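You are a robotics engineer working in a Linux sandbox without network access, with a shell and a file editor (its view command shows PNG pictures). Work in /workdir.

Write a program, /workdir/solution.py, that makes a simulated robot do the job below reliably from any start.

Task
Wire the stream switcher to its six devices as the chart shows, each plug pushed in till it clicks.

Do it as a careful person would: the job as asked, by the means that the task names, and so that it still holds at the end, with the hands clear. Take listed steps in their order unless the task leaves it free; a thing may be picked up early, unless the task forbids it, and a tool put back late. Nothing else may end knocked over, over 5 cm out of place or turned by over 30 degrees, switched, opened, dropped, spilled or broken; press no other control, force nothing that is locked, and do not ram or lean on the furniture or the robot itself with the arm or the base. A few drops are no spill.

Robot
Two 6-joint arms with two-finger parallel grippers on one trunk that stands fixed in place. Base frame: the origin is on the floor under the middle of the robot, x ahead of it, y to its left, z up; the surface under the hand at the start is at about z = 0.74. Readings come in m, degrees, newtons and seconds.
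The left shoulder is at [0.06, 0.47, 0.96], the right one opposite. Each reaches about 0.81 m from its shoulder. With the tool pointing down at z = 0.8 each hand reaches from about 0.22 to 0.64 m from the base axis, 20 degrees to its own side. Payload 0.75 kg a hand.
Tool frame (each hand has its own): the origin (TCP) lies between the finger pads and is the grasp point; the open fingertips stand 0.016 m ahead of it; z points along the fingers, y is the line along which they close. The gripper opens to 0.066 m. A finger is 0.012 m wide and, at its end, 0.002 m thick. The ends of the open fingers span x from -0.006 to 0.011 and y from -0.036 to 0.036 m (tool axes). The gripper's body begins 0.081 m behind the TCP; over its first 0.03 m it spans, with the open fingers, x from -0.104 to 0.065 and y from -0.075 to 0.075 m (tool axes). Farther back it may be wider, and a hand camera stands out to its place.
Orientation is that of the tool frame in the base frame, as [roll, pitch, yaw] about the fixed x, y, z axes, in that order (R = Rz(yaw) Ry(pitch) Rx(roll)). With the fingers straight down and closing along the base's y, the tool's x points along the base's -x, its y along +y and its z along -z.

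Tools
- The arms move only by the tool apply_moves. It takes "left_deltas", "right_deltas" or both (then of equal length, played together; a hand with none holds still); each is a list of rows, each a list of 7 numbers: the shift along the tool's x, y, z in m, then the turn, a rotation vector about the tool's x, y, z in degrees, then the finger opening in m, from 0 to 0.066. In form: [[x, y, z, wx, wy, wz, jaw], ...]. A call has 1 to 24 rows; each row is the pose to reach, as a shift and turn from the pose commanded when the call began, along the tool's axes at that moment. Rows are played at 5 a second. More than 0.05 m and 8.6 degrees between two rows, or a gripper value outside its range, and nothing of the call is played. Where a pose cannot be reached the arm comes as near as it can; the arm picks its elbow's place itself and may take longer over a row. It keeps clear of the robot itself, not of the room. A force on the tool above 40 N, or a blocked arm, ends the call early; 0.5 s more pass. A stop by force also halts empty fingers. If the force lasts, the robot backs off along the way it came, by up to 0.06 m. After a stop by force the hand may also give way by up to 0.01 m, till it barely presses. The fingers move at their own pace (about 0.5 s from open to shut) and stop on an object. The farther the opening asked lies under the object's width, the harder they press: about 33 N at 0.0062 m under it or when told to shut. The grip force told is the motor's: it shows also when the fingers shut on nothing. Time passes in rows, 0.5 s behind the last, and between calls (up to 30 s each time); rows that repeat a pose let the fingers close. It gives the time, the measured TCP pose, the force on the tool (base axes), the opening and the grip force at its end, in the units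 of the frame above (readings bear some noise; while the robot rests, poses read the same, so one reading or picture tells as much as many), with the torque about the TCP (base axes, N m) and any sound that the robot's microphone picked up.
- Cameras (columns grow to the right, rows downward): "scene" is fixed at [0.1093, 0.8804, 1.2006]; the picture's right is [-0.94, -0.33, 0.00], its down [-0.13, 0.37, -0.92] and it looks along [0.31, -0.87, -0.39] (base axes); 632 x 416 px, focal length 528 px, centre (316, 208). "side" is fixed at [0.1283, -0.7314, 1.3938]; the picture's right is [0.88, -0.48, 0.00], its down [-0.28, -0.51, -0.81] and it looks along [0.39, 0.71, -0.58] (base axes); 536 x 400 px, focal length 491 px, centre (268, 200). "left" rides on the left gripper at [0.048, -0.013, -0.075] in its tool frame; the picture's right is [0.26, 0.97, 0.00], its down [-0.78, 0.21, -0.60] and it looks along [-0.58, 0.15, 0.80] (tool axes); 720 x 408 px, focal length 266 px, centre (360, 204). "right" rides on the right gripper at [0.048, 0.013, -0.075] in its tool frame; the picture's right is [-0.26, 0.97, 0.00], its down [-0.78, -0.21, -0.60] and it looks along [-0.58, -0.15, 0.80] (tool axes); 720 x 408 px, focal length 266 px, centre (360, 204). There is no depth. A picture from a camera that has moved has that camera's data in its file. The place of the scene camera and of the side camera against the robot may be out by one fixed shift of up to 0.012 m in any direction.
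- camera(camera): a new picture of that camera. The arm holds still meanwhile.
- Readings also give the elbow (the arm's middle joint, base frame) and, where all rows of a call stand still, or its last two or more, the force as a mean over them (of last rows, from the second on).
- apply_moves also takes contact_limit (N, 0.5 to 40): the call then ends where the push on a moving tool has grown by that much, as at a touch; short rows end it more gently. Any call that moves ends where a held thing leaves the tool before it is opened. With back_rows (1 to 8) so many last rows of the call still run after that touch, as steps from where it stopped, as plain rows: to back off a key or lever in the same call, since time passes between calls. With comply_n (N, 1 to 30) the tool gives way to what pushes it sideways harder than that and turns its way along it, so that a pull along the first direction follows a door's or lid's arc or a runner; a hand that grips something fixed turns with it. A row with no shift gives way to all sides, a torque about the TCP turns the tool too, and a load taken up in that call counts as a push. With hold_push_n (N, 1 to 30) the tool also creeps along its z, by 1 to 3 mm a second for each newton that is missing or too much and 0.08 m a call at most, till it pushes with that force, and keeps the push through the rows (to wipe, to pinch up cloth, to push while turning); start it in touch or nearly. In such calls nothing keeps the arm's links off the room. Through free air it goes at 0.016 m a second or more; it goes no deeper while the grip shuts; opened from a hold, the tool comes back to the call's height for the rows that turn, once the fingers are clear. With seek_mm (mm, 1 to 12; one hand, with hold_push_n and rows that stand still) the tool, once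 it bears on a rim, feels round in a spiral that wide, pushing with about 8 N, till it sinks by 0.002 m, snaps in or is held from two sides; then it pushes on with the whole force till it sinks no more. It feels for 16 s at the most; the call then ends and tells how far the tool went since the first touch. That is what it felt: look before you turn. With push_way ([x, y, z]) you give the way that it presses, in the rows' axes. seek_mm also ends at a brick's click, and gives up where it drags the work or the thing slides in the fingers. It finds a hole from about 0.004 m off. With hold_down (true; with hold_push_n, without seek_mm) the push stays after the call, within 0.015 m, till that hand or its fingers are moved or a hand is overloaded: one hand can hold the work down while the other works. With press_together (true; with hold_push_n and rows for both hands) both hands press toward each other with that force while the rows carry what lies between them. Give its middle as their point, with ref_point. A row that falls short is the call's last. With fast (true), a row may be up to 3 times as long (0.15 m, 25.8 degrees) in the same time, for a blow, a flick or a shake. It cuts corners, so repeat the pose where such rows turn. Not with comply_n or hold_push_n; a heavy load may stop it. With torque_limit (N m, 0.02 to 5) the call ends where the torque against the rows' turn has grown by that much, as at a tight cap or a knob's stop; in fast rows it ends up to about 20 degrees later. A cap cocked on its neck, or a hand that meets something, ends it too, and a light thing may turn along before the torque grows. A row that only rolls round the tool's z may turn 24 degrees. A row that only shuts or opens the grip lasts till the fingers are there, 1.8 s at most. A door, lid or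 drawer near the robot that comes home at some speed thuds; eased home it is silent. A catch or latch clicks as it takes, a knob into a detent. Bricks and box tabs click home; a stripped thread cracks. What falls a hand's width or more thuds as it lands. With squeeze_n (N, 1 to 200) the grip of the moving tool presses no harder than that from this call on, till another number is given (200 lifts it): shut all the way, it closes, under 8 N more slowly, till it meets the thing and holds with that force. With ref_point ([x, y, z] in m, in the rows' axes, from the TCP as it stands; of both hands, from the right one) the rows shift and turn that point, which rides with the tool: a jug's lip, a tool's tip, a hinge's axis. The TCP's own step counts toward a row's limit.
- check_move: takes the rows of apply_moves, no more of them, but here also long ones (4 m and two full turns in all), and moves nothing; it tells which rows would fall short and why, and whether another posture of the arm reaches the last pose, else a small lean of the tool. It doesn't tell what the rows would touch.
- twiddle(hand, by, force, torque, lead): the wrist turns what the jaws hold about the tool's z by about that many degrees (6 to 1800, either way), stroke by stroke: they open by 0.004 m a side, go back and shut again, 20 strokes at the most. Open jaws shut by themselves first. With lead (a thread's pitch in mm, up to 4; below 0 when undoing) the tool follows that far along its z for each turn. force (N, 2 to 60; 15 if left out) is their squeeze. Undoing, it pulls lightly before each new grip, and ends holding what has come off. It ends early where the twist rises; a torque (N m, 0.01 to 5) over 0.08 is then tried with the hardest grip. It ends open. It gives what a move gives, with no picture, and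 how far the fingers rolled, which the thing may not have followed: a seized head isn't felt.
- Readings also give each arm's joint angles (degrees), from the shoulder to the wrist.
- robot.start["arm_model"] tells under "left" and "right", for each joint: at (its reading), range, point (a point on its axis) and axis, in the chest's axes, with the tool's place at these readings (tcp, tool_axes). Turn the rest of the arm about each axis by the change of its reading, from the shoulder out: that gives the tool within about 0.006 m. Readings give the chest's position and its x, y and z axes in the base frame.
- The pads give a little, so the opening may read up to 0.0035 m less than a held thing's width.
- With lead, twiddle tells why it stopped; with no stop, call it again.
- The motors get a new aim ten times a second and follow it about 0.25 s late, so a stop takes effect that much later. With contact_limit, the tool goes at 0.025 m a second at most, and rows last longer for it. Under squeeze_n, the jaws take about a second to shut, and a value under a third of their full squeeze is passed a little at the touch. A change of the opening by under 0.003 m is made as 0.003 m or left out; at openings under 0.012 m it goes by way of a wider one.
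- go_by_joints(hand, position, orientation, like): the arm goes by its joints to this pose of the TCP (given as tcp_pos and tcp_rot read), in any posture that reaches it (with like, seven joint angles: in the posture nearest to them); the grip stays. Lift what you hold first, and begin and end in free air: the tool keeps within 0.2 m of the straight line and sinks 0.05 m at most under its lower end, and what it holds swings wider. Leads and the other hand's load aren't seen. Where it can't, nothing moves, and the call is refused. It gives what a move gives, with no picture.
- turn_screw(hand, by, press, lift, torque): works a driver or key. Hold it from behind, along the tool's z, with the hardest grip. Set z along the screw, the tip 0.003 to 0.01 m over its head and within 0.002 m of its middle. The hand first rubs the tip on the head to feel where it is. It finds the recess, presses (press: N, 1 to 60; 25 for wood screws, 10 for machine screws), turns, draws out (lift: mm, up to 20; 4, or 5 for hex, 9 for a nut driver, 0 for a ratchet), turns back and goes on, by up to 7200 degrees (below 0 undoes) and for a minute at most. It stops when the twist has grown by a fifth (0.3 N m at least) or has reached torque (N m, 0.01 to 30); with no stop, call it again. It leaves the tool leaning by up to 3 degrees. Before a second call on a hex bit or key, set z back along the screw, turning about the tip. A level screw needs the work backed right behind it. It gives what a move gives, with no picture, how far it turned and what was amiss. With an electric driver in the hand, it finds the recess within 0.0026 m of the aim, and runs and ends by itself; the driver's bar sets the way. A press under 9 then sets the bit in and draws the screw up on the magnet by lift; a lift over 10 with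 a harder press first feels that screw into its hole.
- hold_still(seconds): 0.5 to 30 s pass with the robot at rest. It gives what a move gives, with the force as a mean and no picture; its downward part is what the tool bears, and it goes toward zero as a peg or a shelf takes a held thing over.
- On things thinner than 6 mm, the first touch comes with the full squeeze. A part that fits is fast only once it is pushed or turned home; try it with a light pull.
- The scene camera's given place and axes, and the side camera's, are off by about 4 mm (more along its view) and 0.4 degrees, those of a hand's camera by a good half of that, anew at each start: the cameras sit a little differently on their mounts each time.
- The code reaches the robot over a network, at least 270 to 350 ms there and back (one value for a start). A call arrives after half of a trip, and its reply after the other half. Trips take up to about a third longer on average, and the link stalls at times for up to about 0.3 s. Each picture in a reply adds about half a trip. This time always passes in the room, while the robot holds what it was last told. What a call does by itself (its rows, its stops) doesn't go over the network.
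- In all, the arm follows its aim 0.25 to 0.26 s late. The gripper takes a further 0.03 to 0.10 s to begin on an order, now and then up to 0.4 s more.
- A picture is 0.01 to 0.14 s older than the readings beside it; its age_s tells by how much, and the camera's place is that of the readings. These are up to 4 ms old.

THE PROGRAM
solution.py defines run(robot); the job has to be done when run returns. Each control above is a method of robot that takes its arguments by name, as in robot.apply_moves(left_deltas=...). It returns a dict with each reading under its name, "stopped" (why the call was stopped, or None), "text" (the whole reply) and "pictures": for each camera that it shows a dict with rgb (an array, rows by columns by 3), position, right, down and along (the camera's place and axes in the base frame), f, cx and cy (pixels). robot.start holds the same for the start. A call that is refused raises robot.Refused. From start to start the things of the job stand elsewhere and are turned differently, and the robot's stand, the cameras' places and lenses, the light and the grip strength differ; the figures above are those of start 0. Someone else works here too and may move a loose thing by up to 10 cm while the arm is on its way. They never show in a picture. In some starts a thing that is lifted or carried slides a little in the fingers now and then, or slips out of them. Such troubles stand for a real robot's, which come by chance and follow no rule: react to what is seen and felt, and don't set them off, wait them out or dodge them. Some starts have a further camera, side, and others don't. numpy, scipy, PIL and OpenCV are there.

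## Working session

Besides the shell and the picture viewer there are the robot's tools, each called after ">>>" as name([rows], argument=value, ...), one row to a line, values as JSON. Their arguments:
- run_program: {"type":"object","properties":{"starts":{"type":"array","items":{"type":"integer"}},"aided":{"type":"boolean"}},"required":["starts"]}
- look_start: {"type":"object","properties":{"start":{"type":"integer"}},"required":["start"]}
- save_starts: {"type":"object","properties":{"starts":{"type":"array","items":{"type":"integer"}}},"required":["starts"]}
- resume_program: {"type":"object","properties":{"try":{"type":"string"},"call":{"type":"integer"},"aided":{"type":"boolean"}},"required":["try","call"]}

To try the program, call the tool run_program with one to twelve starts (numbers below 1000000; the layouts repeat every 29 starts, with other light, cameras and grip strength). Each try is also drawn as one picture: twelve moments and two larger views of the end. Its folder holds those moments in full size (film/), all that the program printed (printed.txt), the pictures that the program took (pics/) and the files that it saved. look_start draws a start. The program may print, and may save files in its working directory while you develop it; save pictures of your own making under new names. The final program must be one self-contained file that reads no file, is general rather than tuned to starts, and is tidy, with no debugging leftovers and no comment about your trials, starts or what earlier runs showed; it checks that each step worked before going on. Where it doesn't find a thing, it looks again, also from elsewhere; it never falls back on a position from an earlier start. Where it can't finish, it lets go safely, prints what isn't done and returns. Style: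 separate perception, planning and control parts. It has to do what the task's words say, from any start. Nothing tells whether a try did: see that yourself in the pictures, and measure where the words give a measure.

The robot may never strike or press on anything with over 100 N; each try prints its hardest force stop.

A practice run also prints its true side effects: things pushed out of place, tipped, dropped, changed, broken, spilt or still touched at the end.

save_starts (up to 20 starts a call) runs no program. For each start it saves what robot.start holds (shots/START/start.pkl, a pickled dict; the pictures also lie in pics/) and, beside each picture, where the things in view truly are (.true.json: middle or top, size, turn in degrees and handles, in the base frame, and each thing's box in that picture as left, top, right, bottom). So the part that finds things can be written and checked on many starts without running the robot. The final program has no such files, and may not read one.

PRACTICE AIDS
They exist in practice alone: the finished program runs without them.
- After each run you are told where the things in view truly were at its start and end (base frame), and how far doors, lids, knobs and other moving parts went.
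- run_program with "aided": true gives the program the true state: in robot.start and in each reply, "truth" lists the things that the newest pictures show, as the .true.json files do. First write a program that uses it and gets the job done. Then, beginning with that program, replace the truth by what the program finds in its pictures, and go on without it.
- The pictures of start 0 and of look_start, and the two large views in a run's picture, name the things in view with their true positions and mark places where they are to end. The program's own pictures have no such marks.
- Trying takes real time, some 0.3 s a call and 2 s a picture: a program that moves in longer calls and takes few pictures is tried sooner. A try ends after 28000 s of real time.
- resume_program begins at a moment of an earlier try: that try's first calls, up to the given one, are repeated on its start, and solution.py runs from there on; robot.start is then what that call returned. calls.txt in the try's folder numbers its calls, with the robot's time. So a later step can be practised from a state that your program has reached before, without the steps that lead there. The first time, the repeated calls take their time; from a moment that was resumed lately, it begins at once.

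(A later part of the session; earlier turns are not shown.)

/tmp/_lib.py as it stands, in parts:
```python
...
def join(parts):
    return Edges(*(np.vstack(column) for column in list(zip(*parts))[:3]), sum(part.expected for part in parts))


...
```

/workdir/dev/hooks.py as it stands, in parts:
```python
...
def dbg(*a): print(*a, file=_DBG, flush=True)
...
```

```bash
cd /workdir && cat src/p1*.py src/p2*.py; cat dev/sum.sh dev/ed.py dev/pk.py
```

```text
"""Wire the stream switcher to its six devices.

Parts: geometry, what the things look like, perception, planning, control, the job.
Poses are 4 x 4 frames in the base frame; lengths are in metres, angles in radians.
"""
from collections import Counter, namedtuple
from contextlib import suppress
from itertools import combinations, permutations, product

import cv2
import numpy as np
from scipy.spatial.transform import Rotation

HANDS = ("left", "right")
SIDE = {"left": 1, "right": -1}
MM = 0.001
DEG = np.pi / 180


# ---------------------------------------------------------------- geometry

def frame(position=(0, 0, 0), turn=(0, 0, 0)):
    """Frame at a position, turned by a rotation vector."""
    pose = np.eye(4)
    pose[:3, :3] = cv2.Rodrigues(np.array(turn, float))[0]
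    pose[:3, 3] = position
    return pose


def twist(step):
    return frame(step[:3], step[3:6])


def untwist(pose):
    return np.r_[pose[:3, 3], Rotation.from_matrix(pose[:3, :3]).as_rotvec()]


def inverse(pose):
    back = np.eye(4)
    back[:3, :3] = pose[:3, :3].T
    back[:3, 3] = -pose[:3, 3] @ pose[:3, :3]
    return back


def place(pose, points):
    return np.asarray(points) @ pose[:3, :3].T + pose[:3, 3]


def level(position, heading):
    """Upright frame whose x points along a heading."""
    return frame(position, (0, 0, heading))


def heading_of(pose):
    return np.arctan2(pose[1, 0], pose[0, 0])


def leaning(lean):
    """Tool turned so that its fingers point down and lean toward +x, with its camera behind."""
    return frame(turn=(0, np.pi - lean, 0))


def length(vectors):
    return np.linalg.norm(vectors, axis=-1)


def between(start, end, pace):
    """Poses on the straight way from one pose to another, a pace or 7 degrees apart at most."""
    step = untwist(inverse(start) @ end)
    count = int(max(length(step[:3]) / pace, length(step[3:]) / (7 * DEG))) + 1
    return [start @ twist(step * (k + 1) / count) for k in range(count)]


def toward(start, end, distance):
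    """The pose that lies a distance along the way from one pose to another."""
    step = untwist(inverse(start) @ end)
    return start @ twist(step * min(1, distance / (length(step[:3]) + 0.1 * length(step[3:]) + 1e-9)))


def raised(pose, height):
    return frame((0, 0, height)) @ pose


class Chain:
    """Kinematics of one arm, from the model that the robot gives."""

    USUAL = np.radians([0, 20, 70, 0, 60, 0])

    def __init__(self, start, hand):
        model = start["arm_model"][hand]
        chest = np.eye(4)
        chest[:3, :3] = np.transpose(start["chest axes"])
        chest[:3, 3] = start["chest position"]
        self.moving = [j for j, (low, high) in enumerate(model["range"]) if high > low]
        self.rest = np.radians(model["at"])[self.moving]
        self.low, self.high = np.radians(model["range"])[self.moving].T
        axes = np.array(model["axis"])[self.moving] @ chest[:3, :3].T
        self.axes = axes / length(axes)[:, None]
        self.points = place(chest, model["point"])[self.moving]
        turn = Rotation.from_matrix(np.transpose(model["tool_axes"])).as_rotvec()
        self.tool = chest @ frame(model["tcp"], turn)
        self.senses = np.sign(self.jacobian(self.USUAL)[1][5])

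    def links(self, joints):
        poses = [np.eye(4)]
        for axis, point, angle in zip(self.axes, self.points, joints - self.rest):
            hinge = frame(turn=axis * angle)
            hinge[:3, 3] = point - hinge[:3, :3] @ point
            poses.append(poses[-1] @ hinge)
        return np.array(poses[1:])

    def forward(self, joints):
        return self.links(joints)[-1] @ self.tool

    def jacobian(self, joints):
        """The tool's pose, and its shift and turn per turn of each joint."""
        links = self.links(joints)
        pose = links[-1] @ self.tool
        axes = np.einsum("jab,jb->ja", links[:, :3, :3], self.axes)
        points = np.einsum("jab,jb->ja", links[:, :3, :3], self.points) + links[:, :3, 3]
        return pose, np.c_[np.cross(axes, pose[:3, 3] - points), axes].T

    def posture(self, pose):
        """Joint angles of the usual posture, swung and rolled toward a pose."""
        swing = np.arctan2(*(pose[:2, 3] - self.points[0, :2])[::-1])
        roll = np.arctan2(-pose[0, 1], pose[1, 1]) - swing
        return self.USUAL + self.senses * [swing, 0, 0, 0, 0, roll]

    def solve(self, goal, joints, rounds=25):
        """Joint angles near the given ones that reach a pose, and by how much they miss it."""
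        scale = np.array([1, 1, 1, 0.2, 0.2, 0.2])
        for _ in range(rounds):
            pose, jacobian = self.jacobian(joints)
            turn = cv2.Rodrigues(goal[:3, :3] @ pose[:3, :3].T)[0].ravel()
            miss = np.r_[goal[:3, 3] - pose[:3, 3], turn] * scale
            if length(miss) < 2e-5:
                break
            jacobian = jacobian * scale[:, None]
            step = np.linalg.solve(jacobian.T @ jacobian + 1e-5 * np.eye(6), jacobian.T @ miss)
            joints = joints + step * min(1, 0.4 / (abs(step).max() + 1e-12))
        return joints, length(miss)

    def blend(self, angles, pose):
        """The joint angles that agree best with the rounded readings of the joints and of the tool."""
        joints = angles[self.moving]
        at, jacobian = self.jacobian(joints)
        weights = np.repeat([DEG / MM, 1], 3)
        miss = np.r_[pose[:3, 3] - at[:3, 3], cv2.Rodrigues(pose[:3, :3] @ at[:3, :3].T)[0].ravel()] * weights
        jacobian = jacobian * weights[:, None]
        return joints + np.linalg.solve(jacobian.T @ jacobian + np.eye(6), jacobian.T @ miss)

    def slack(self, joints):
        """How far the tightest joint is from its limit."""
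        return np.minimum(joints - self.low, self.high - joints).min()


# ---------------------------------------------------------------- what the things look like
# A box's frame lies in the middle of its socket plate, a plug's frame in the front face of its
# body; x is the way that a plug goes in, z is up. Sizes here are in millimetres.

TABLE = 0.74
SOCKET_HEIGHT = TABLE + 23 * MM
PLATE_HEIGHT = 32.6
ROUTER_FRONT = 33.3
PORT_PITCH = 42

Lead = namedtuple("Lead", "device port socket body tip")
CHART = {
    "yellow": Lead("router", 0, (13.0, 8.9), (34, 16, 13), (13, 11.7, 8)),
    "red": Lead("camera", 1, (15.1, 5.65), (34, 20, 12), (9, 14, 4.5)),
    "purple": Lead("mic", 2, (7.13,), (34, 14, 14), (30, 6.3)),
    "white": Lead("monitor", 3, (15.1, 5.65), (34, 20, 12), (9, 14, 4.5)),
    "blue": Lead("speaker", 4, (4.17,), (34, 12, 12), (14, 3.5)),
    "green": Lead("power", 5, (6.24,), (34, 13, 13), (9.5, 5.5)),
}
BODY, BOOT, CORD, CORD_WIDTH = 34, 10, 405, 6
HUES = {"yellow": (46, 0.72), "red": (2, 0.68), "purple": (268, 0.52), "blue": (222, 0.63), "green": (126, 0.51)}
PLATE_WIDTH = {"switcher": 252, "router": 84, "camera": 77.6, "mic": 67.3,
               "monitor": 104.2, "speaker": 72.3, "power": 63.9}
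BOXES = tuple(PLATE_WIDTH)
SOCKETS = [(box, colour) for colour, lead in CHART.items() for box in ("switcher", lead.device)]

# One finger as convex pieces in the tool frame, with y counted outward from its pad.
FINGER = [MM * np.array(piece) for piece in (
    [(8.4, 0.1, 16), (8.1, 1.8, 16.5), (-1.5, 0, 15.6), (-2.5, 2, 17),
     (17.6, 3.5, -40.5), (19.4, 25.4, -39), (-22.8, 5.8, -44), (-28.5, 22, -42)],
    [(27, 5, -45), (28, 23, -46), (28, 27, -51), (25, 28, -56), (19, 28, -59), (0, 6, -50), (0, 28, -50)],
    [(19, 28, -58), (19, 6, -58), (19, 28, -70), (19, 6, -70), (-22, 6, -44), (-22, 28, -70), (-22, 8, -70)])]


def finger_pieces(jaw):
    return [(piece + [0, jaw / 2, 0]) * [1, side, 1] for piece in FINGER for side in (1, -1)]


def section(size, x=0.0, y=0.0):
    """Rim of a rectangle (width, height) or a circle (diameter,) that stands across the x axis."""
    if len(size) == 1:
        angles = np.arange(24) * np.pi / 12
        rim = np.c_[np.cos(angles), np.sin(angles)] * size[0] / 2
    else:
        across = np.linspace(-0.5, 0.5, 2 + int(size[0] / 20))
        rim = np.array(list(product(across, (-0.5, 0.5)))) * size
    return MM * np.c_[np.full(len(rim), x), rim + [y, 0]]


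def rounded_block(size, radius):
    """Points on a block with round edges that reaches back from x = 0."""
    ways = np.array([way for way in product((0, 1), repeat=3) if any(way)], float)
    corner = np.array(size) / 2 - radius + radius * ways / length(ways)[:, None]
    return MM * (np.vstack([corner * signs for signs in product((1, -1), repeat=3)]) - [size[0] / 2, 0, 0])


def socket_offsets(box):
    """Sideways place (mm) of each lead's socket on a box."""
    if box == "switcher":
        return {colour: (2.5 - lead.port) * PORT_PITCH for colour, lead in CHART.items()}
    return {colour: 0.0 for colour, lead in CHART.items() if lead.device == box}


def socket_area(colour):
    size = np.array(CHART[colour].socket) * MM
    return size.prod() if len(size) == 2 else np.pi / 4 * size[0] ** 2


def plug_pieces(colour):
    """Body, boot and tip of a plug."""
    lead = CHART[colour]
    return (rounded_block(lead.body, 2),
            np.vstack([section((8.7,), -BODY), section((6.2,), -BODY - BOOT)]),
            np.vstack([section(lead.tip[1:]), section(lead.tip[1:], lead.tip[0] - 1),
                       section(np.subtract(lead.tip[1:], 1.2), lead.tip[0])]))


def tip_length(colour):
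    return CHART[colour].tip[0] * MM


def body_width(colour):
    return CHART[colour].body[1] * MM
#!/bin/bash
# summary of runs; -b: only lines with trouble
python3 - "$@" <<'P'
import sys,re,glob,os
args=sys.argv[1:]; brief='-b' in args
for pat in [a for a in args if a!='-b']:
  for d in sorted(glob.glob(f'/workdir/runs/{pat}*' if '_' not in pat else f'/workdir/runs/{pat}')):
    out=[]; line=''; gaps=[]; real=''
    for l in open(d+'/dbg.txt'):
        l=l.rstrip()
        if l.startswith('=='): out.append(line); line=l[3:].replace(' s1.00','').replace(' gap7','').replace(' pull0','').replace(' back18','').replace(' lean31','')+'|'
        elif l.startswith('   lined'): line+=' '+l.split()[1].replace('.0','').replace('-0','0')
        elif 'snap' in l or 'heard: click' in l: m=re.search(r'F\[(.*?)\]',l); line+=' SNAP'+(f"{sum(float(x)**2 for x in m.group(1).split(','))**.5:.0f}" if m else '')
        elif 'pop' in l or 'thud' in l: line+=' POP' if 'pop' in l else ' THUD'
        elif l.startswith('!!'): line+=' '+re.sub(r"stopped in row \d+ \(\w+ hand\): ",'STOP ',l)[:62]
        elif l.startswith('??'):
            m=re.search(r'#(\d+) (\w+) (\w) \[ *(-?[\d.]+)',l)
            gaps.append(f"{m.group(3)}{m.group(4)}" if m else '('+' '.join(l.split()[1:])+')')
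        elif l.startswith(('real','Traceback')): real+=' '+l
    out.append(line)
    print('#####',os.path.basename(d),f"snaps {sum(o.count('SNAP') for o in out)} steps {len(out)-1}",real)
    for o in out:
        if o and (not brief or '!!' in o or 'POP' in o or 'THUD' in o or o.count(' h')>1 or 'drag' in o): print(o)
    print('  gaps',' '.join(gaps))
P
def edit(p, pairs):
    p='/workdir/src/'+p if '/' not in p else p
    s=open(p).read()
    for a,b in pairs:
        assert s.count(a)==1,(p,s.count(a),a[:60])
        s=s.replace(a,b)
    open(p,'w').write(s)
def span(p,a,b,new):
    p='/workdir/src/'+p if '/' not in p else p
    s=open(p).read(); i=s.index(a); j=s.index(b,i) if b else len(s); open(p,'w').write(s[:i]+new+s[j:])
import sys,re,glob,os
import numpy as np
num=r'-?\d+\.?\d*'
for d in sorted(glob.glob(f'/workdir/runs/{sys.argv[1]}*')):
    steps=open(d+'/dbg.txt').read().split('\n== ')[1:]
    for s in steps:
        head=s.split('\n')[0]
        pecks=s.split('   lined ')[1:]
        if not pecks or (len(pecks)<2 and 'snap' in s and '-a' not in sys.argv): continue
        g=re.search(r'grasped \[(.*?)\]\[(.*?)\]',s); g0=np.array(re.findall(num,g.group(1)),float)
        out=[]; before=s.split('   lined ')[0]
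        for p in pecks:
            held=re.findall(r'held \[(.*?)\]\[(.*?)\] s(\S+)',before)[-1]; h=np.array(re.findall(num,held[0]),float); pitch=float(re.findall(num,held[1])[1])
            ray=(h-g0)@[-0.55,0,0.83]
            P=[np.array(re.findall(num,l)[0:9],float) for l in p.split('\n') if l.startswith('    push')]
            if 'snap' in p:
                first=next((q for q in P if q[1]>2.5),P[-1] if P else None)
                out.append(f"OK r{ray:+.1f} y{first[2]:+.1f} z{first[3]:+.1f}" if first is not None else 'OK')
            elif P:
                c=next((q for q in P if q[0]>=4),P[-1]); out.append(f"r{ray:+.1f} x{c[1]:+.1f} y{c[2]:+.1f} z{c[3]:+.1f}")
            before+=p
        print(os.path.basename(d)[9:],' '.join(head.split()[:3])[:26],'|',' | '.join(out))
```

```bash
cd /workdir && ls runs | tail -30; cat dev/exp_rub.py; dev/sum.sh 016 | cut -c1-220
```

```text
008_start0
008_start17
008_start3
008_start8
009_start0
009_start17
010_start0
010_start5
011_start0
012_start0
013_start0
013_start17
014_start0
014_start17
015_start0
015_start13
015_start17
015_start20
015_start24
015_start27
015_start4
015_start9
016_start1
016_start15
016_start2
016_start24
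016_start3
016_start4
016_start5
016_start8

# ---- experiment: rubbing
import os as _os
_rng = np.random.default_rng(int(_os.getcwd().split('start')[-1]))
_prun = Plugging.run
def _trials(self):
    carry(self.arm, self.socket @ frame((-tip_length(self.colour) - 0.025, 0, 0)))
    self.arm.look(); self.stand_off()
    for k in range(6):
        self.RUB_FORCE, self.RUB_RADIUS = [(3, 1.5*MM), (3, 2.5*MM), (6, 1.5*MM), (6, 2.5*MM)][_rng.integers(4)]
        a, r = _rng.uniform(0, 6.28), _rng.uniform(1.3, 2.2) * MM
        wanted = np.r_[0, r*np.cos(a), r*np.sin(a), 0, 0, 0]
        dbg(f"TRIAL {self.colour} f{self.RUB_FORCE} r{self.RUB_RADIUS*1e3} w{(wanted[1:3]*1e3).round(1)}")
        self.line_up(wanted)
        with suppress(Stopped): self.enter(wanted)
        self.ease()
        if self.clicked or self.offset[0] > 0.65 * tip_length(self.colour) or not self.withdraw(): return
        if self.unseen.any(): self.stand_off()
    dbg('TRIAL end'); del self.RUB_FORCE, self.RUB_RADIUS
    _prun(self)
Plugging.run = _trials
_note = Job.note_plugged
def _noted(self, socket, clicked):
    _note(self, socket, True); self.setbacks[socket[1]] = 100
    if len(self.home) >= 3: self.advance = lambda: False
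Job.note_plugged = _noted
_order = list(_rng.permutation(list(CHART)))
def lead_order(table, colours): return [str(min(colours, key=_order.index))]
##### 016_start1 snaps 2 steps 4  real 889 cpu 36 calls 436
#41 switcher b(495,-385,16) z746 r lean19| h1.6 h1 h0.3 h1.8 h1.6 h0.8 h0 SNAP17
#162 switcher y(456,124,-17) z746 l| h2 h0.2 h0.5 h1.4 h0.3 h-1.4 h0 SNAP22
#296 spot p(460,278,48) z746 l p(434,-40,0)|
#318 switcher p(437,-49,-22) z747 s0.98 r| h-1.4 h0.3 h0.7 h0.8 h-1.5 h-1.4 h0 !! #431 STOP the arm was blocked; the commanded pose is now th !! #431 left in [22.9 -1.5  0.6][-0.   0.3 -0.4]
  gaps 
##### 016_start15 snaps 3 steps 4  real 933 cpu 40 calls 466
#39 spot w(467,89,9) z746 s0.93 l w(403,-33,0)|
#63 monitor w(407,-41,-14) z746 s0.95 r back24| h0.6 h-1.6 h0.3 h-1.5 h0.2 h1 h0 SNAP17
#213 switcher p(480,334,-13) z747 l lean16| h0.5 h0.9 h-2 h1.4 h-1.5 h-1.2 h0 SNAP39
#343 switcher b(438,-291,-27) z746 r| h1.1 h1.5 h1.4 h1 h-1.1 h0.3 h0 SNAP27
  gaps 
##### 016_start2 snaps 2 steps 4  real 753 cpu 35 calls 364
#41 monitor w(477,15,30) z745 r| h-1.1 !! #79 left in [3.5 0.4 1. ][ 0.1 -5.3 -0.5]
#84 switcher g(505,-256,-14) z746 r back24 gap4 pull17| h1.2 h-1.5 h1.4 h0.9 h0.4 h1.5 h0 SNAP19
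#220 spot p(469,286,36) z747 l lean40 p(470,-53,0)|
#242 switcher p(467,-62,-23) z747 s0.98 r| h0.1 h1.9 h0.4 h0.9 h-1.3 h-1.3 h0 SNAP25
  gaps 
##### 016_start24 snaps 3 steps 3  real 839 cpu 35 calls 400
#39 switcher g(379,-58,30) z746 r lean40 back24| h0.7 h1 h-1.8 h0.5 h-1.7 h1.4 h0 SNAP25
#171 switcher p(392,459,8) z747 l lean13| h1.7 h-1.6 h0.6 h0.8 h0.6 h2 h0 SNAP28
#293 camera r(406,95,-4) z746 l lean19| h1.7 h1.4 h-1.3 h1.9 h0 h-1.5 h0 SNAP19
  gaps 
##### 016_start3 snaps 3 steps 3  real 846 cpu 36 calls 408
#39 switcher p(434,365,11) z747 l| h0.7 h0.2 h-1.4 h0.2 h-1 h1.8 h0 SNAP27
#167 switcher g(434,-110,-1) z747 r| h-1.5 h0.3 h1.9 h0.4 h0.4 h1 h0 SNAP22
#293 speaker b(485,-327,-29) z746 r| h0.6 h1.9 h-1.5 h-1.6 h-1.5 h-1 h0 SNAP21
  gaps 
##### 016_start4 snaps 3 steps 3  real 726 cpu 30 calls 350
#39 camera r(471,-30,-10) z746 l lean25| h-1 h1.9 SNAP4
#100 switcher p(474,390,-27) z747 l lean19| h0.6 h0.9 h0.2 h0.6 h-1.2 h-1.2 h0 SNAP15
#234 switcher y(461,241,-4) z746 l| h0 h0.4 h1.7 h0.7 h2.1 h-1.5 h0 SNAP18
  gaps 
##### 016_start5 snaps 3 steps 7  real 826 cpu 43 calls 427
#39 spot r(495,-124,-8) z746 r r(405,56,0)|
#59 switcher r(431,-133,-27) z747 l lean43 back24| h1.1 SNAP23
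#104 speaker b(444,-422,15) z746 r lean16| h0.4 h-1.2 h0.9 h-1.4 h0.1 h0.5 h0 SNAP26
#231 spot p(483,282,7) z747 l p(420,-32,0)| !! #256 search purple True
#256 switcher p(422,-47,-25) z747 s0.98 r| !! #278 something holds the plug off its socket
#289 drag p(373,-21,-21) z747 s0.00 l lean25 back0 p(334,2,-15)|
#304 switcher p(418,-54,-31) z747 s0.89 r lean37| h-1.1 h-1.3 h-1.3 h0 h1.8 h1.3 h0 SNAP18
  gaps 
##### 016_start8 snaps 3 steps 4  real 1072 cpu 40 calls 480
#39 switcher y(496,216,-1) z747 l| h-2 h0.6 h1.1 h1.5 h1.9 h1.8 h0 SNAP17
#165 spot w(469,95,-27) z746 s0.98 l lean34 w(418,-72,0)|
#189 monitor w(422,-85,-35) z746 s0.95 r| h-1.1 h1.3 h1.3 h1 h-1.1 h1.4 h0 SNAP32
#346 switcher g(395,-113,7) z747 r| h1.2 h0.5 h-1 h-2.2 h1.1 h-1.6 h0 SNAP27
  gaps 
```

```bash
cd /workdir && awk '/^== #318/{f=1} f' runs/016_start1/dbg.txt | tail -75 | cut -c1-200
```

```text
    push ff0 [ 1.5  0.9 -1.4][-0.2  0.3 -0.3] u[0.1 0.1]
  #394 t588 ra [503.6 -47.  776.7] F[-3.1, 2.2, 3.2] w12.9  
    push ff2 [ 1.7  1.4 -1.5][-0.2  0.3 -0.1] u[0.3 0.7]
  #395 t594 ra [510.3 -50.  777.9] F[-5.5, -2.8, 0.3] w12.9  
    rub [ 8.7 -1.   0.5][ 0.1 -0.5  0.1] u[ 7.2 -1.7]
  look 396 {'swi': 1.0} [553.9 -71.5  -1.4] held [-5.9 -0.  26.4][-179.9  -44.   179.5] s0.85 b0.22 eng
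   entered True [ 8.5 -0.6  0.3][ 0.1 -0.5  0.1] u[0. 0.]
  #397 t597 ra [490.6 -52.  775. ] F[8.1, 11.0, -6.5] w12.9  
  look 398 {'swi': 0.99} [553.9 -71.5  -1.5] held [-5.6  0.2 26.6][-179.2  -44.6  178.5] s1.00 b0.17
TRIAL end
  #399 t599 ra [476.3 -50.  805.9] F[-4.1, -7.3, 0.9] w12.9  
  look 400 {'swi': 1.0, 'mic': 1.0, 'mon': 1.0, 'spe': 1.0}  held [-5.7 -0.1 26.5][-179.8  -44.   179.3] s0.85 b0.26
  #401 t601 ra [477.  -60.2 794.3] F[6.8, 11.2, -5.9] w12.9  
  look 402 {'swi': 1.0} [553.2 -71.6  -1.4] held [-5.6  0.1 26.6][-179.3  -44.5  178.7] s0.82 b0.22
  #403 t604 ra [497.8 -49.1 777.9] F[-7.5, -10.5, 4.9] w12.9  
  look 404 {'swi': 1.0} [553.5 -71.4  -1.5] held [-5.6  0.2 26.6][-179.3  -44.6  178.7] s1.00 b0.20
   lined h0.0 [-3.6 -0.2 -0.5][-0.3  0.2  0.2]
  #405 t607 ra [503.5 -48.2 777.8] F[-5.7, -8.6, 2.0] w12.9  
    push ff0 [ 2.2  0.8 -0.2][-0. -0.  0.] u[5.8 1. ]
  look 406 {'swi': 1.0} [553.8 -71.2  -1.5] held [-5.9 -0.  26.4][-179.9  -44.   179.5] s0.91 b0.21 eng
  #407 t609 ra [504.  -48.4 777.4] F[-7.1, -6.3, 4.2] w12.9  
    push ff0 [ 2.2  0.2 -0.6][-0.4  0.1 -0.2] u[0.3 0.1]
  #408 t610 ra [506.6 -49.3 778. ] F[-5.1, -6.2, 0.9] w12.9  
    push ff2 [ 4.8 -0.6 -0.1][-0.2  0.1 -0.1] u[ 2.9 -0.7]
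  look 409 {'swi': 1.0} [553.7 -71.4  -1.4] held [-5.9 -0.  26.4][-179.9  -44.   179.5] s0.97 b0.18 eng
   entered True [ 4.9 -0.4 -0. ][-0.1  0.1 -0.2] u[0. 0.]
  #410 t612 ra [507.9 -48.8 777.9] F[-7.1, -10.4, 3.3] w12.9  
    push ff0 [ 6.1  0.1 -0.1][ 0.   0.1 -0.2] u[1.2 0.5]
  #411 t614 ra [508.4 -48.8 777.9] F[-8.4, -10.5, 3.8] w12.9  
    push ff0 [ 6.6  0.1 -0.1][ 0.   0.1 -0.2] u[1.7 0.5]
  #412 t616 ra [510.3 -49.2 777.8] F[-7.7, -8.4, 2.5] w12.9  
    push ff2 [ 8.5  0.  -0.2][0.2 0.1 0. ] u[3.6 0.4]
  #413 t617 ra [511.8 -49.3 777.6] F[-10.0, -10.6, 3.2] w12.9  
    push ff2 [10.  -0.  -0.5][ 0.2  0.2 -0. ] u[5.1 0.3]
  #414 t618 ra [512.6 -49.  777.4] F[-11.4, -12.4, 4.2] w12.9  
    push ff2 [10.8  0.2 -0.7][ 0.2  0.2 -0.1] u[5.9 0.6]
  #415 t620 ra [513.5 -48.9 777.6] F[-10.6, -7.3, 3.4] w12.9  
    push ff4 [11.7  0.2 -0.5][-0.1  0.2 -0.2] u[6.8 0.6]
  look 416 {'swi': 0.99} [553.8 -71.3  -1.4] held [-5.9 -0.  26.4][-179.9  -44.   179.5] s0.88 b0.29 eng
  #417 t622 ra [513.6 -48.7 777.5] F[-12.1, -9.4, 4.1] w12.9  
    push ff4 [11.7  0.2 -0.6][-0.1  0.2 -0.2] u[0.1 0.1]
  #418 t624 ra [515.6 -49.4 777.6] F[-10.8, -7.1, 0.9] w12.9  
    push ff6 [13.7 -0.2 -0.5][-0.   0.2  0. ] u[ 2.1 -0.3]
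  #419 t625 ra [516.3 -49.5 777.9] F[-10.7, -6.8, -0.4] w12.9  
    push ff6 [14.5 -0.3 -0.1][-0.1  0.1  0. ] u[ 2.8 -0.4]
  #420 t627 ra [518.9 -49.7 778.7] F[-14.6, -8.0, -0.4] w12.9  
    push ff8 [17.1 -0.3  0.6][0.1 0.2 0.1] u[ 5.4 -0.4]
  #421 t628 ra [519.6 -49.4 778.4] F[-15.6, -10.2, 2.4] w12.9  
    push ff8 [17.7 -0.3  0.2][-0.   0.3 -0.2] u[ 6.1 -0.4]
  look 422 {'swi': 0.99} [553.8 -71.3  -1.4] held [-5.9 -0.  26.4][-179.9  -44.   179.5] s0.69 b0.44 eng
  #423 t631 ra [520.5 -49.6 778.7] F[-19.3, -10.2, 2.1] w12.9  
    push ff10 [18.7 -0.3  0.4][-0.2  0.3  0. ] u[ 0.9 -0.1]
  #424 t632 ra [520.8 -49.5 778.8] F[-18.9, -10.2, 2.5] w12.9  
    push ff10 [19.  -0.2  0.5][-0.2  0.3  0. ] u[1.2 0.1]
  #425 t634 ra [521.2 -49.6 778.7] F[-16.5, -8.7, 1.4] w12.9  
    push ff12 [19.4 -0.4  0.5][-0.2  0.3 -0.1] u[ 1.6 -0.1]
  #426 t636 ra [522.3 -50.4 778.7] F[-25.3, -11.6, 3.7] w12.9  
    push ff14 [20.6 -1.2  0.5][-0.3  0.3 -0.2] u[ 2.8 -1. ]
  #427 t637 ra [522.4 -50.4 778.7] F[-21.5, -7.2, 3.0] w12.9  
    push ff14 [20.6 -1.4  0.4][-0.3  0.4 -0.4] u[ 2.8 -1.1]
  #428 t639 ra [522.4 -50.4 778.7] F[-26.6, -11.7, 3.3] w12.9  
    push ff16 [20.6 -1.5  0.4][-0.2  0.4 -0.5] u[ 2.8 -1.2]
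  #429 t640 ra [522.5 -50.3 778.6] F[-25.9, -6.3, 3.8] w12.9  
    push ff18 [20.7 -1.4  0.3][-0.1  0.4 -0.5] u[ 2.9 -1.1]
  #430 t642 ra [522.7 -50.3 778.6] F[-25.3, -1.8, 2.3] w12.9  
    push ff20 [20.9 -1.4  0.4][-0.   0.3 -0.6] u[ 3.2 -1.2]
  #431 t643 ra [524.6 -50.6 778.8] F[3.0, 2.4, -2.2] w12.9 STOP 3 (right hand): the arm was blocked; the commanded pose is now the measured one 
!! #431 stopped in row 3 (right hand): the arm was blocked; the commanded pose is now the measured
!! #431 left in [22.9 -1.5  0.6][-0.   0.3 -0.4]
  #432 t644 ra [524.7 -50.9 778.9] F[0.5, 0.7, 0.4] w24.8  
  #433 t646 ra [496.7 -51.2 798.3] F[7.7, 10.7, -6.9] w24.8  
  #434 t648 ra [460.1 -47.5 890.6] F[4.5, 7.6, -3.3] w66.0  
  #435 t649 lg [298.3 331.7 975.5] F[0.2, 0.1, 0.3] w66.0  
  #436 t651 rg [ 300.7 -328.8  975.1] F[4.3, 4.9, 0.4] w66.0  
real 889 cpu 36 calls 436
```

```bash
cd /workdir && awk '/^== #41/{f=1} /^== #84/{f=0} f' runs/016_start2/dbg.txt | cut -c1-200
```

```text
== #41 monitor w(477,15,30) z745 s1.00 r lean31 back18 gap7 pull0 
  #42 t64 ra [438.7  -5.9 816.8] F[-5.3, -8.6, 1.9] w33.6  
  look 43 {'swi': 1.0}  
    sight [476.8  14.4 745.9][-0.2  0.4 29.6] s0.96 seen1.00 b-0.07 from [476.8  14.9 745.6][-2.8 -0.6 30.5]
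  #44 t66 ra [450.8   0.3 779.9] F[-6.3, -9.7, 4.3] w33.6  
  look 45 {'swi': 1.0, 'mic': 1.0}  
    sight [476.1  14.3 745.9][ 0.   0.5 29.5] s0.96 seen1.00 b-0.04 from [476.8  14.4 745.9][-0.2  0.4 29.6]
  #46 t68 ra [453.    1.9 776.2] F[-5.9, -8.5, 3.9] w33.6  
  #47 t69 ra [458.4   6.5 760.5] F[-8.2, -9.7, 4.0] w33.6  
  #48 t70 ra [459.3   6.7 760.8] F[-7.1, -10.3, 3.4] w19.0  
  look 49 {'swi': 1.0}  
    grasped [-7.6 -0.  22.4][ 179.3  -31.8 -178.6] s0.86 b0.09 sd0.4 from [-7.6 -1.5 22.4][ 179.6  -32.  -179.9]
  #50 t73 ra [459.1   6.9 784.9] F[7.1, 10.3, -6.5] w19.0  
  look 51 {'swi': 1.0}  held [-7.7 -0.1 22.4][ 179.1  -31.7 -178.4] s0.66 b0.16
  #52 t78 ra [ 497.3 -264.7  808.7] F[7.0, 5.1, -4.5] w19.0  
  look 53 {'swi': 1.0, 'mon': 1.0, 'spe': 0.98, 'pow': 0.85}  held [-7.6 -0.1 22.4][ 179.2  -31.8 -178.5] s0.73 b0.23
  #54 t81 ra [ 511.9 -275.   795.9] F[-5.9, -4.1, 4.2] w19.0  
  look 55 {'mon': 1.0} [ 563.9 -264.6   -0.1] held [-7.7 -0.1 22.4][ 179.1  -31.7 -178.5] s0.84 b0.17
TRIAL white f3 r2.5 w[-1.6 -1.1]
  #56 t84 ra [ 534.  -265.8  778.7] F[-7.9, -3.4, 2.1] w19.0  
  look 57 {'mon': 1.0} [ 564.1 -264.6   -0.2] held [-7.8 -0.1 22.3][ 179.3  -31.4 -178.7] s0.90 b0.20
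  #58 t87 ra [ 534.2 -266.6  776.7] F[-7.2, -3.5, 3.5] w19.0  
   lined h-1.1 [-2.6 -1.8 -1.1][ 0.1 -0.2  0. ]
  #59 t89 ra [ 535.8 -265.6  776.1] F[-19.3, -6.0, 9.8] w19.0  
    push ff0 [-1.2 -0.9 -2.1][-0.2  0.5 -0.1] u[1.5 1. ]
  look 60 {'mon': 0.98} [ 564.4 -264.4   -0.3] held [-7.9 -0.1 22.1][ 179.3  -30.9 -178.9] s0.86 b0.37
  #61 t92 ra [ 535.8 -265.3  776.4] F[-14.3, -4.9, 7.6] w19.0  
    push ff0 [-1.5 -0.9 -1.6][ 0.   0.3 -0.1] u[0.1 0.2]
  #62 t93 ra [ 537.3 -265.   777.1] F[-8.3, -2.1, 4.7] w19.0  
    push ff2 [-0.  -0.3 -0.8][-0.2  0.   0.5] u[1.6 0.8]
  look 63 {'mon': 0.89} [ 564.4 -264.6   -0.3] held [-7.6 -0.  22.4][ 179.3  -31.8 -178.6] s0.42 b0.53 eng
  #64 t95 ra [ 538.7 -264.8  776.5] F[-10.4, -1.9, 7.1] w19.0  
    push ff2 [ 1.5 -0.  -1.7][-0.2  0.4 -0. ] u[1.6 0. ]
  look 65 {'mon': 1.0} [ 564.5 -264.4   -0.3] held [-7.6 -0.  22.4][ 179.3  -31.8 -178.6] s0.47 b0.45 eng
  #66 t97 ra [ 538.7 -264.8  776.5] F[-16.4, -5.5, 8.2] w19.0  
    push ff2 [ 1.4 -0.2 -1.7][-0.1  0.4 -0. ] u[ 0.1 -0. ]
  #67 t103 ra [ 538.9 -264.9  776.3] F[-11.7, -2.3, 6.8] w19.0  
    rub [ 1.6 -0.2 -1.9][-0.   0.3  0.1] u[0.4 0.1]
  #68 t104 ra [ 539.  -264.9  776.3] F[-19.6, -4.3, 7.3] w19.0  
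    push ff5 [ 1.7 -0.2 -1.9][-0.1  0.3  0.2] u[0.4 0.1]
  #69 t106 ra [ 539.3 -264.8  776.2] F[-17.2, -3.6, 6.4] w19.0  
    push ff7 [ 2.  -0.2 -1.9][-0.   0.2 -0.1] u[0.8 0. ]
  look 70 {'mon': 0.98} [ 564.4 -264.5   -0.3] held [-7.6 -0.  22.4][ 179.3  -31.8 -178.6] s0.39 b0.50 eng
  #71 t108 ra [ 539.5 -264.8  776.5] F[-19.6, -3.5, 7.7] w19.0  
    push ff9 [ 2.3 -0.2 -1.6][-0.1  0.4 -0.1] u[ 0.2 -0. ]
  #72 t110 ra [ 540.2 -264.4  776.7] F[-18.9, -1.5, 5.9] w19.0  
    push ff11 [ 3.   0.1 -1.3][ 0.1  0.2 -0.4] u[1.  0.3]
  look 73 {'mon': 1.0} [ 564.5 -264.4   -0.4] held [-7.6 -0.  22.4][ 179.3  -31.8 -178.6] s0.38 b0.65 eng
  #74 t112 ra [ 540.4 -264.5  776.5] F[-23.3, -2.1, 6.9] w19.0  
    push ff13 [ 3.1  0.1 -1.6][-0.   0.3 -0.1] u[0.3 0. ]
  #75 t113 ra [ 540.6 -264.5  776.6] F[-22.1, -0.4, 5.2] w19.0  
    push ff15 [ 3.3  0.1 -1.5][ 0.1  0.3 -0.2] u[0.5 0. ]
  look 76 {'mon': 1.0} [ 564.6 -264.4   -0.3] held [-7.6 -0.  22.4][ 179.3  -31.8 -178.6] s0.33 b0.80 eng
   entered True [ 3.2  0.  -1.4][ 0.1  0.3 -0.2] u[0. 0.]
  #77 t115 ra [ 540.7 -264.4  776.7] F[-4.6, -3.1, 2.9] w19.0  
  #78 t117 ra [ 529.9 -267.   776.6] F[12.3, 4.6, -6.4] w19.0  
  look 79 {'mon': 1.0} [ 553.6 -267.2    0.6] held [-8.3  0.1 20.9][ 179.7  -26.8 -179.6] s0.98 b0.15 slid
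!! #79 left in [3.5 0.4 1. ][ 0.1 -5.3 -0.5]
  #80 t119 ra [ 526.7 -264.6  775.5] F[6.4, 3.6, -6.7] w31.0  
  #81 t121 ra [ 505.  -264.3  808.7] F[7.2, 3.7, -5.5] w31.0  
  #82 t123 ra [ 466.1 -260.6  892.2] F[6.2, 3.9, -3.4] w66.0  
  map y(491,152,13) y(471,221,11) r(458,-134,1) r(459,-60,2) p(431,348,35) p(468,286,37) w(439,73,31) b(401,-374,-32) b(365,-433,-34) g(489,-324,-14) g(506,-257,-15) | green 
  #83 t124 rg [ 423.6 -253.7  902. ] F[-8.3, -3.8, -0.5] w66.0  
  look 84 {'swi': 1.0, 'mon': 0.97, 'spe': 1.0}  
  map y(491,152,13) y(471,221,11) r(457,-132,20)* r(454,-109,15)* p(431,348,35) p(468,286,37) w(439,73,31) b(401,-374,-33)* b(364,-433,-33)* g(505,-256,-14)* g(488,-325,-16)* | green 
```

```bash
cd /workdir && cat > dev/ff.py <<'E'
import sys,re,glob,os
import numpy as np
num=r'-?\d+\.?\d*'
rows=[]
for pat in sys.argv[1:]:
  for d in sorted(glob.glob(f'/workdir/runs/{pat}*')):
    for s in open(d+'/dbg.txt').read().split('\n== ')[1:]:
        head=s.split('\n')[0].split()
        if 'lined' not in s: continue
        last=s.split('   lined ')[-1]
        P=[np.array(re.findall(num,l)[0:9],float) for l in last.split('\n') if l.startswith('    push')]
        if not P: continue
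        F=re.findall(r'F\[(.*?)\].*snap',last)
        stall=[q for q in P if q[0]>=4]
        rows.append((head[2][0],head[5],head[1][:4],os.path.basename(d),head[6],'SNAP' if F else 'no', P[-1][0], F[0] if F else '', ' '.join(f"{q[0]:.0f}:{q[1]:.1f}" for q in P[-9:]), f"y{P[-2][2] if len(P)>1 else 0:+.1f} z{P[-2][3] if len(P)>1 else 0:+.1f}"))
for r in sorted(rows): print(*r)
E
python3 dev/ff.py 014 015 016 | grep '^p' | cut -c1-200; python3 dev/ff.py 014 015 016 | awk '{k=$1" "$2; if($6=="SNAP") a[k]=a[k]" "$7} END{for(k in a) print k":"a[k]}' | sort | sed 's/\.0//g'
```

```text
p l mic 015_start0 lean31 SNAP 32.0 -23.7, -4.4, 1.0 18:9.7 20:9.7 22:9.7 24:9.7 26:9.9 28:10.0 30:10.1 32:17.7 32:28.7 y+3.3 z+3.5
p l mic 015_start13 lean25 SNAP 26.0 -23.5, -0.8, -2.0 14:9.5 16:9.5 18:9.6 20:9.6 22:9.6 24:9.8 26:9.9 26:17.8 26:26.3 y+2.7 z+4.0
p l mic 015_start17 lean31 SNAP 16.0 -19.0, 2.5, 1.8 8:12.9 10:13.0 12:13.6 14:14.3 16:16.6 16:19.0 16:21.7 16:26.5 16:28.7 y+0.1 z+4.6
p l mic 015_start20 lean31 SNAP 20.0 -20.6, 0.7, -0.3 8:14.2 8:14.3 10:14.3 12:14.4 14:14.4 16:14.2 18:14.5 20:18.4 20:31.3 y+1.4 z+5.9
p l mic 015_start27 lean31 SNAP 24.0 -17.8, -1.7, 2.6 20:14.7 22:11.2 22:12.1 22:12.7 24:13.1 24:13.5 24:16.2 24:16.7 24:33.4 y+1.2 z+10.9
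p l mic 015_start9 lean31 SNAP 10.0 -16.8, 4.1, 1.1 2:18.4 4:19.0 6:19.9 6:20.2 8:20.2 10:21.8 10:24.0 10:26.4 10:28.7 y+0.4 z+0.7
p l swit 015_start0 lean31 SNAP 20.0 -20.6, 7.6, -3.1 8:9.2 10:9.8 12:10.3 14:11.5 14:11.9 16:12.2 18:12.6 20:18.4 20:27.1 y-1.1 z+2.0
p l swit 015_start17 lean16 SNAP 12.0 -3.9, -8.4, -2.1 6:17.9 8:18.3 10:19.0 12:22.8 12:22.9 12:24.4 12:25.3 12:29.2 12:29.6 y+2.6 z+0.6
p l swit 015_start20 lean16 SNAP 16.0 -12.7, -2.4, -1.8 6:16.2 6:17.8 6:18.3 8:19.4 8:19.6 10:19.6 12:19.9 14:20.3 16:30.2 y+1.5 z-0.1
p l swit 015_start27 lean31 SNAP 18.0 -22.0, 5.7, 0.9 12:15.6 12:15.9 14:16.6 16:17.4 16:17.7 18:18.5 18:21.2 18:23.0 18:27.9 y+0.5 z+1.0
p l swit 015_start9 lean34 SNAP 20.0 -20.5, 2.4, -1.5 14:9.4 16:9.8 18:11.3 18:11.6 20:16.3 20:18.5 20:21.4 20:23.6 20:27.1 y-0.6 z+0.4
p l swit 016_start15 lean16 SNAP 14.0 -34.8, 17.7, 4.3 10:21.7 10:23.2 10:24.1 10:25.0 10:25.3 12:25.6 14:27.5 14:28.2 14:30.3 y-0.4 z+1.3
p l swit 016_start24 lean13 SNAP 14.0 -26.0, 9.3, -0.7 8:18.5 10:20.3 10:21.2 10:21.7 12:24.5 12:19.3 12:19.6 14:25.4 14:29.9 y-0.3 z+0.9
p l swit 016_start3 lean31 SNAP 18.0 -25.4, 8.5, -2.0 6:17.5 8:18.3 8:18.5 10:19.0 12:19.5 14:19.7 16:20.1 18:25.3 18:30.3 y-1.2 z+0.6
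p l swit 016_start4 lean19 SNAP 16.0 -14.9, -1.4, -0.1 10:21.1 10:21.3 12:22.6 12:23.1 14:25.4 14:25.5 16:25.5 16:28.8 16:30.9 y-4.2 z+0.4
p r swit 015_start13 lean25 SNAP 20.0 -15.8, 0.2, -1.6 12:5.9 12:6.1 14:11.2 14:12.8 14:13.2 16:13.5 18:14.2 20:18.8 20:23.4 y+0.1 z+2.4
p r swit 015_start13 lean31 no 20.0  4:4.7 6:4.8 8:4.9 10:4.9 12:5.1 14:5.2 16:5.2 18:5.3 20:5.4 y-1.7 z-2.7
p r swit 015_start13 lean31 no 20.0  6:4.2 8:4.3 10:5.0 12:6.3 12:6.5 14:6.7 16:6.9 18:6.9 20:7.0 y-0.0 z-1.4
p r swit 015_start13 lean31 no 20.0  8:6.4 8:6.8 8:7.1 10:7.2 12:7.4 14:7.5 16:7.6 18:7.7 20:7.7 y+0.4 z+0.3
p r swit 015_start13 lean34 no 18.0  2:4.9 4:4.9 6:4.9 8:4.9 10:4.9 12:4.9 14:4.9 16:5.0 18:5.0 y-1.0 z-2.0
p r swit 015_start13 lean34 no 20.0  4:4.5 6:4.5 8:4.6 10:4.6 12:4.5 14:4.6 16:4.6 18:4.6 20:4.7 y-2.1 z-2.2
p r swit 016_start1 lean31 no 20.0  8:17.7 10:18.7 10:19.0 12:19.4 14:20.6 14:20.6 16:20.6 18:20.7 20:20.9 y-1.4 z+0.3
p r swit 016_start2 lean31 SNAP 18.0 -23.0, -8.9, -2.3 8:19.7 8:19.9 8:20.4 10:21.0 12:21.3 14:21.8 16:22.2 18:27.3 18:32.3 y-0.6 z-0.2
p r swit 016_start5 lean37 SNAP 22.0 -16.9, 1.7, -7.0 12:18.4 12:19.1 14:19.6 16:19.7 18:19.8 20:27.2 20:20.6 20:21.2 22:31.8 y+0.3 z-1.9
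' s0.65: 21
' s0.80: 9
' s0.84: 8
' s0.97: 10
' s10: 6 9 15 13 13 19 10 12 10 10 14 10 13 6 10
b r: 12 12 16 12 10 8 12 10 10 18 14 16 14 14 12 14
g r: 10 12 16 6 10 8 14 14 14 14 12 14 14 12 12 12
p l: 32 26 16 20 24 10 20 12 16 18 20 14 14 18 16
p r: 20 18 22
r l: 8 12 10 10 8 8 8 13 14 14 14 14 10 17
r r: 4
w l: 14 14 10
w r: 12 16 14 16 14 14 12 12 14 18 16 16 14
y l: 18 12 10 12 18 14 14 16 14 14 18 18 12 16
```

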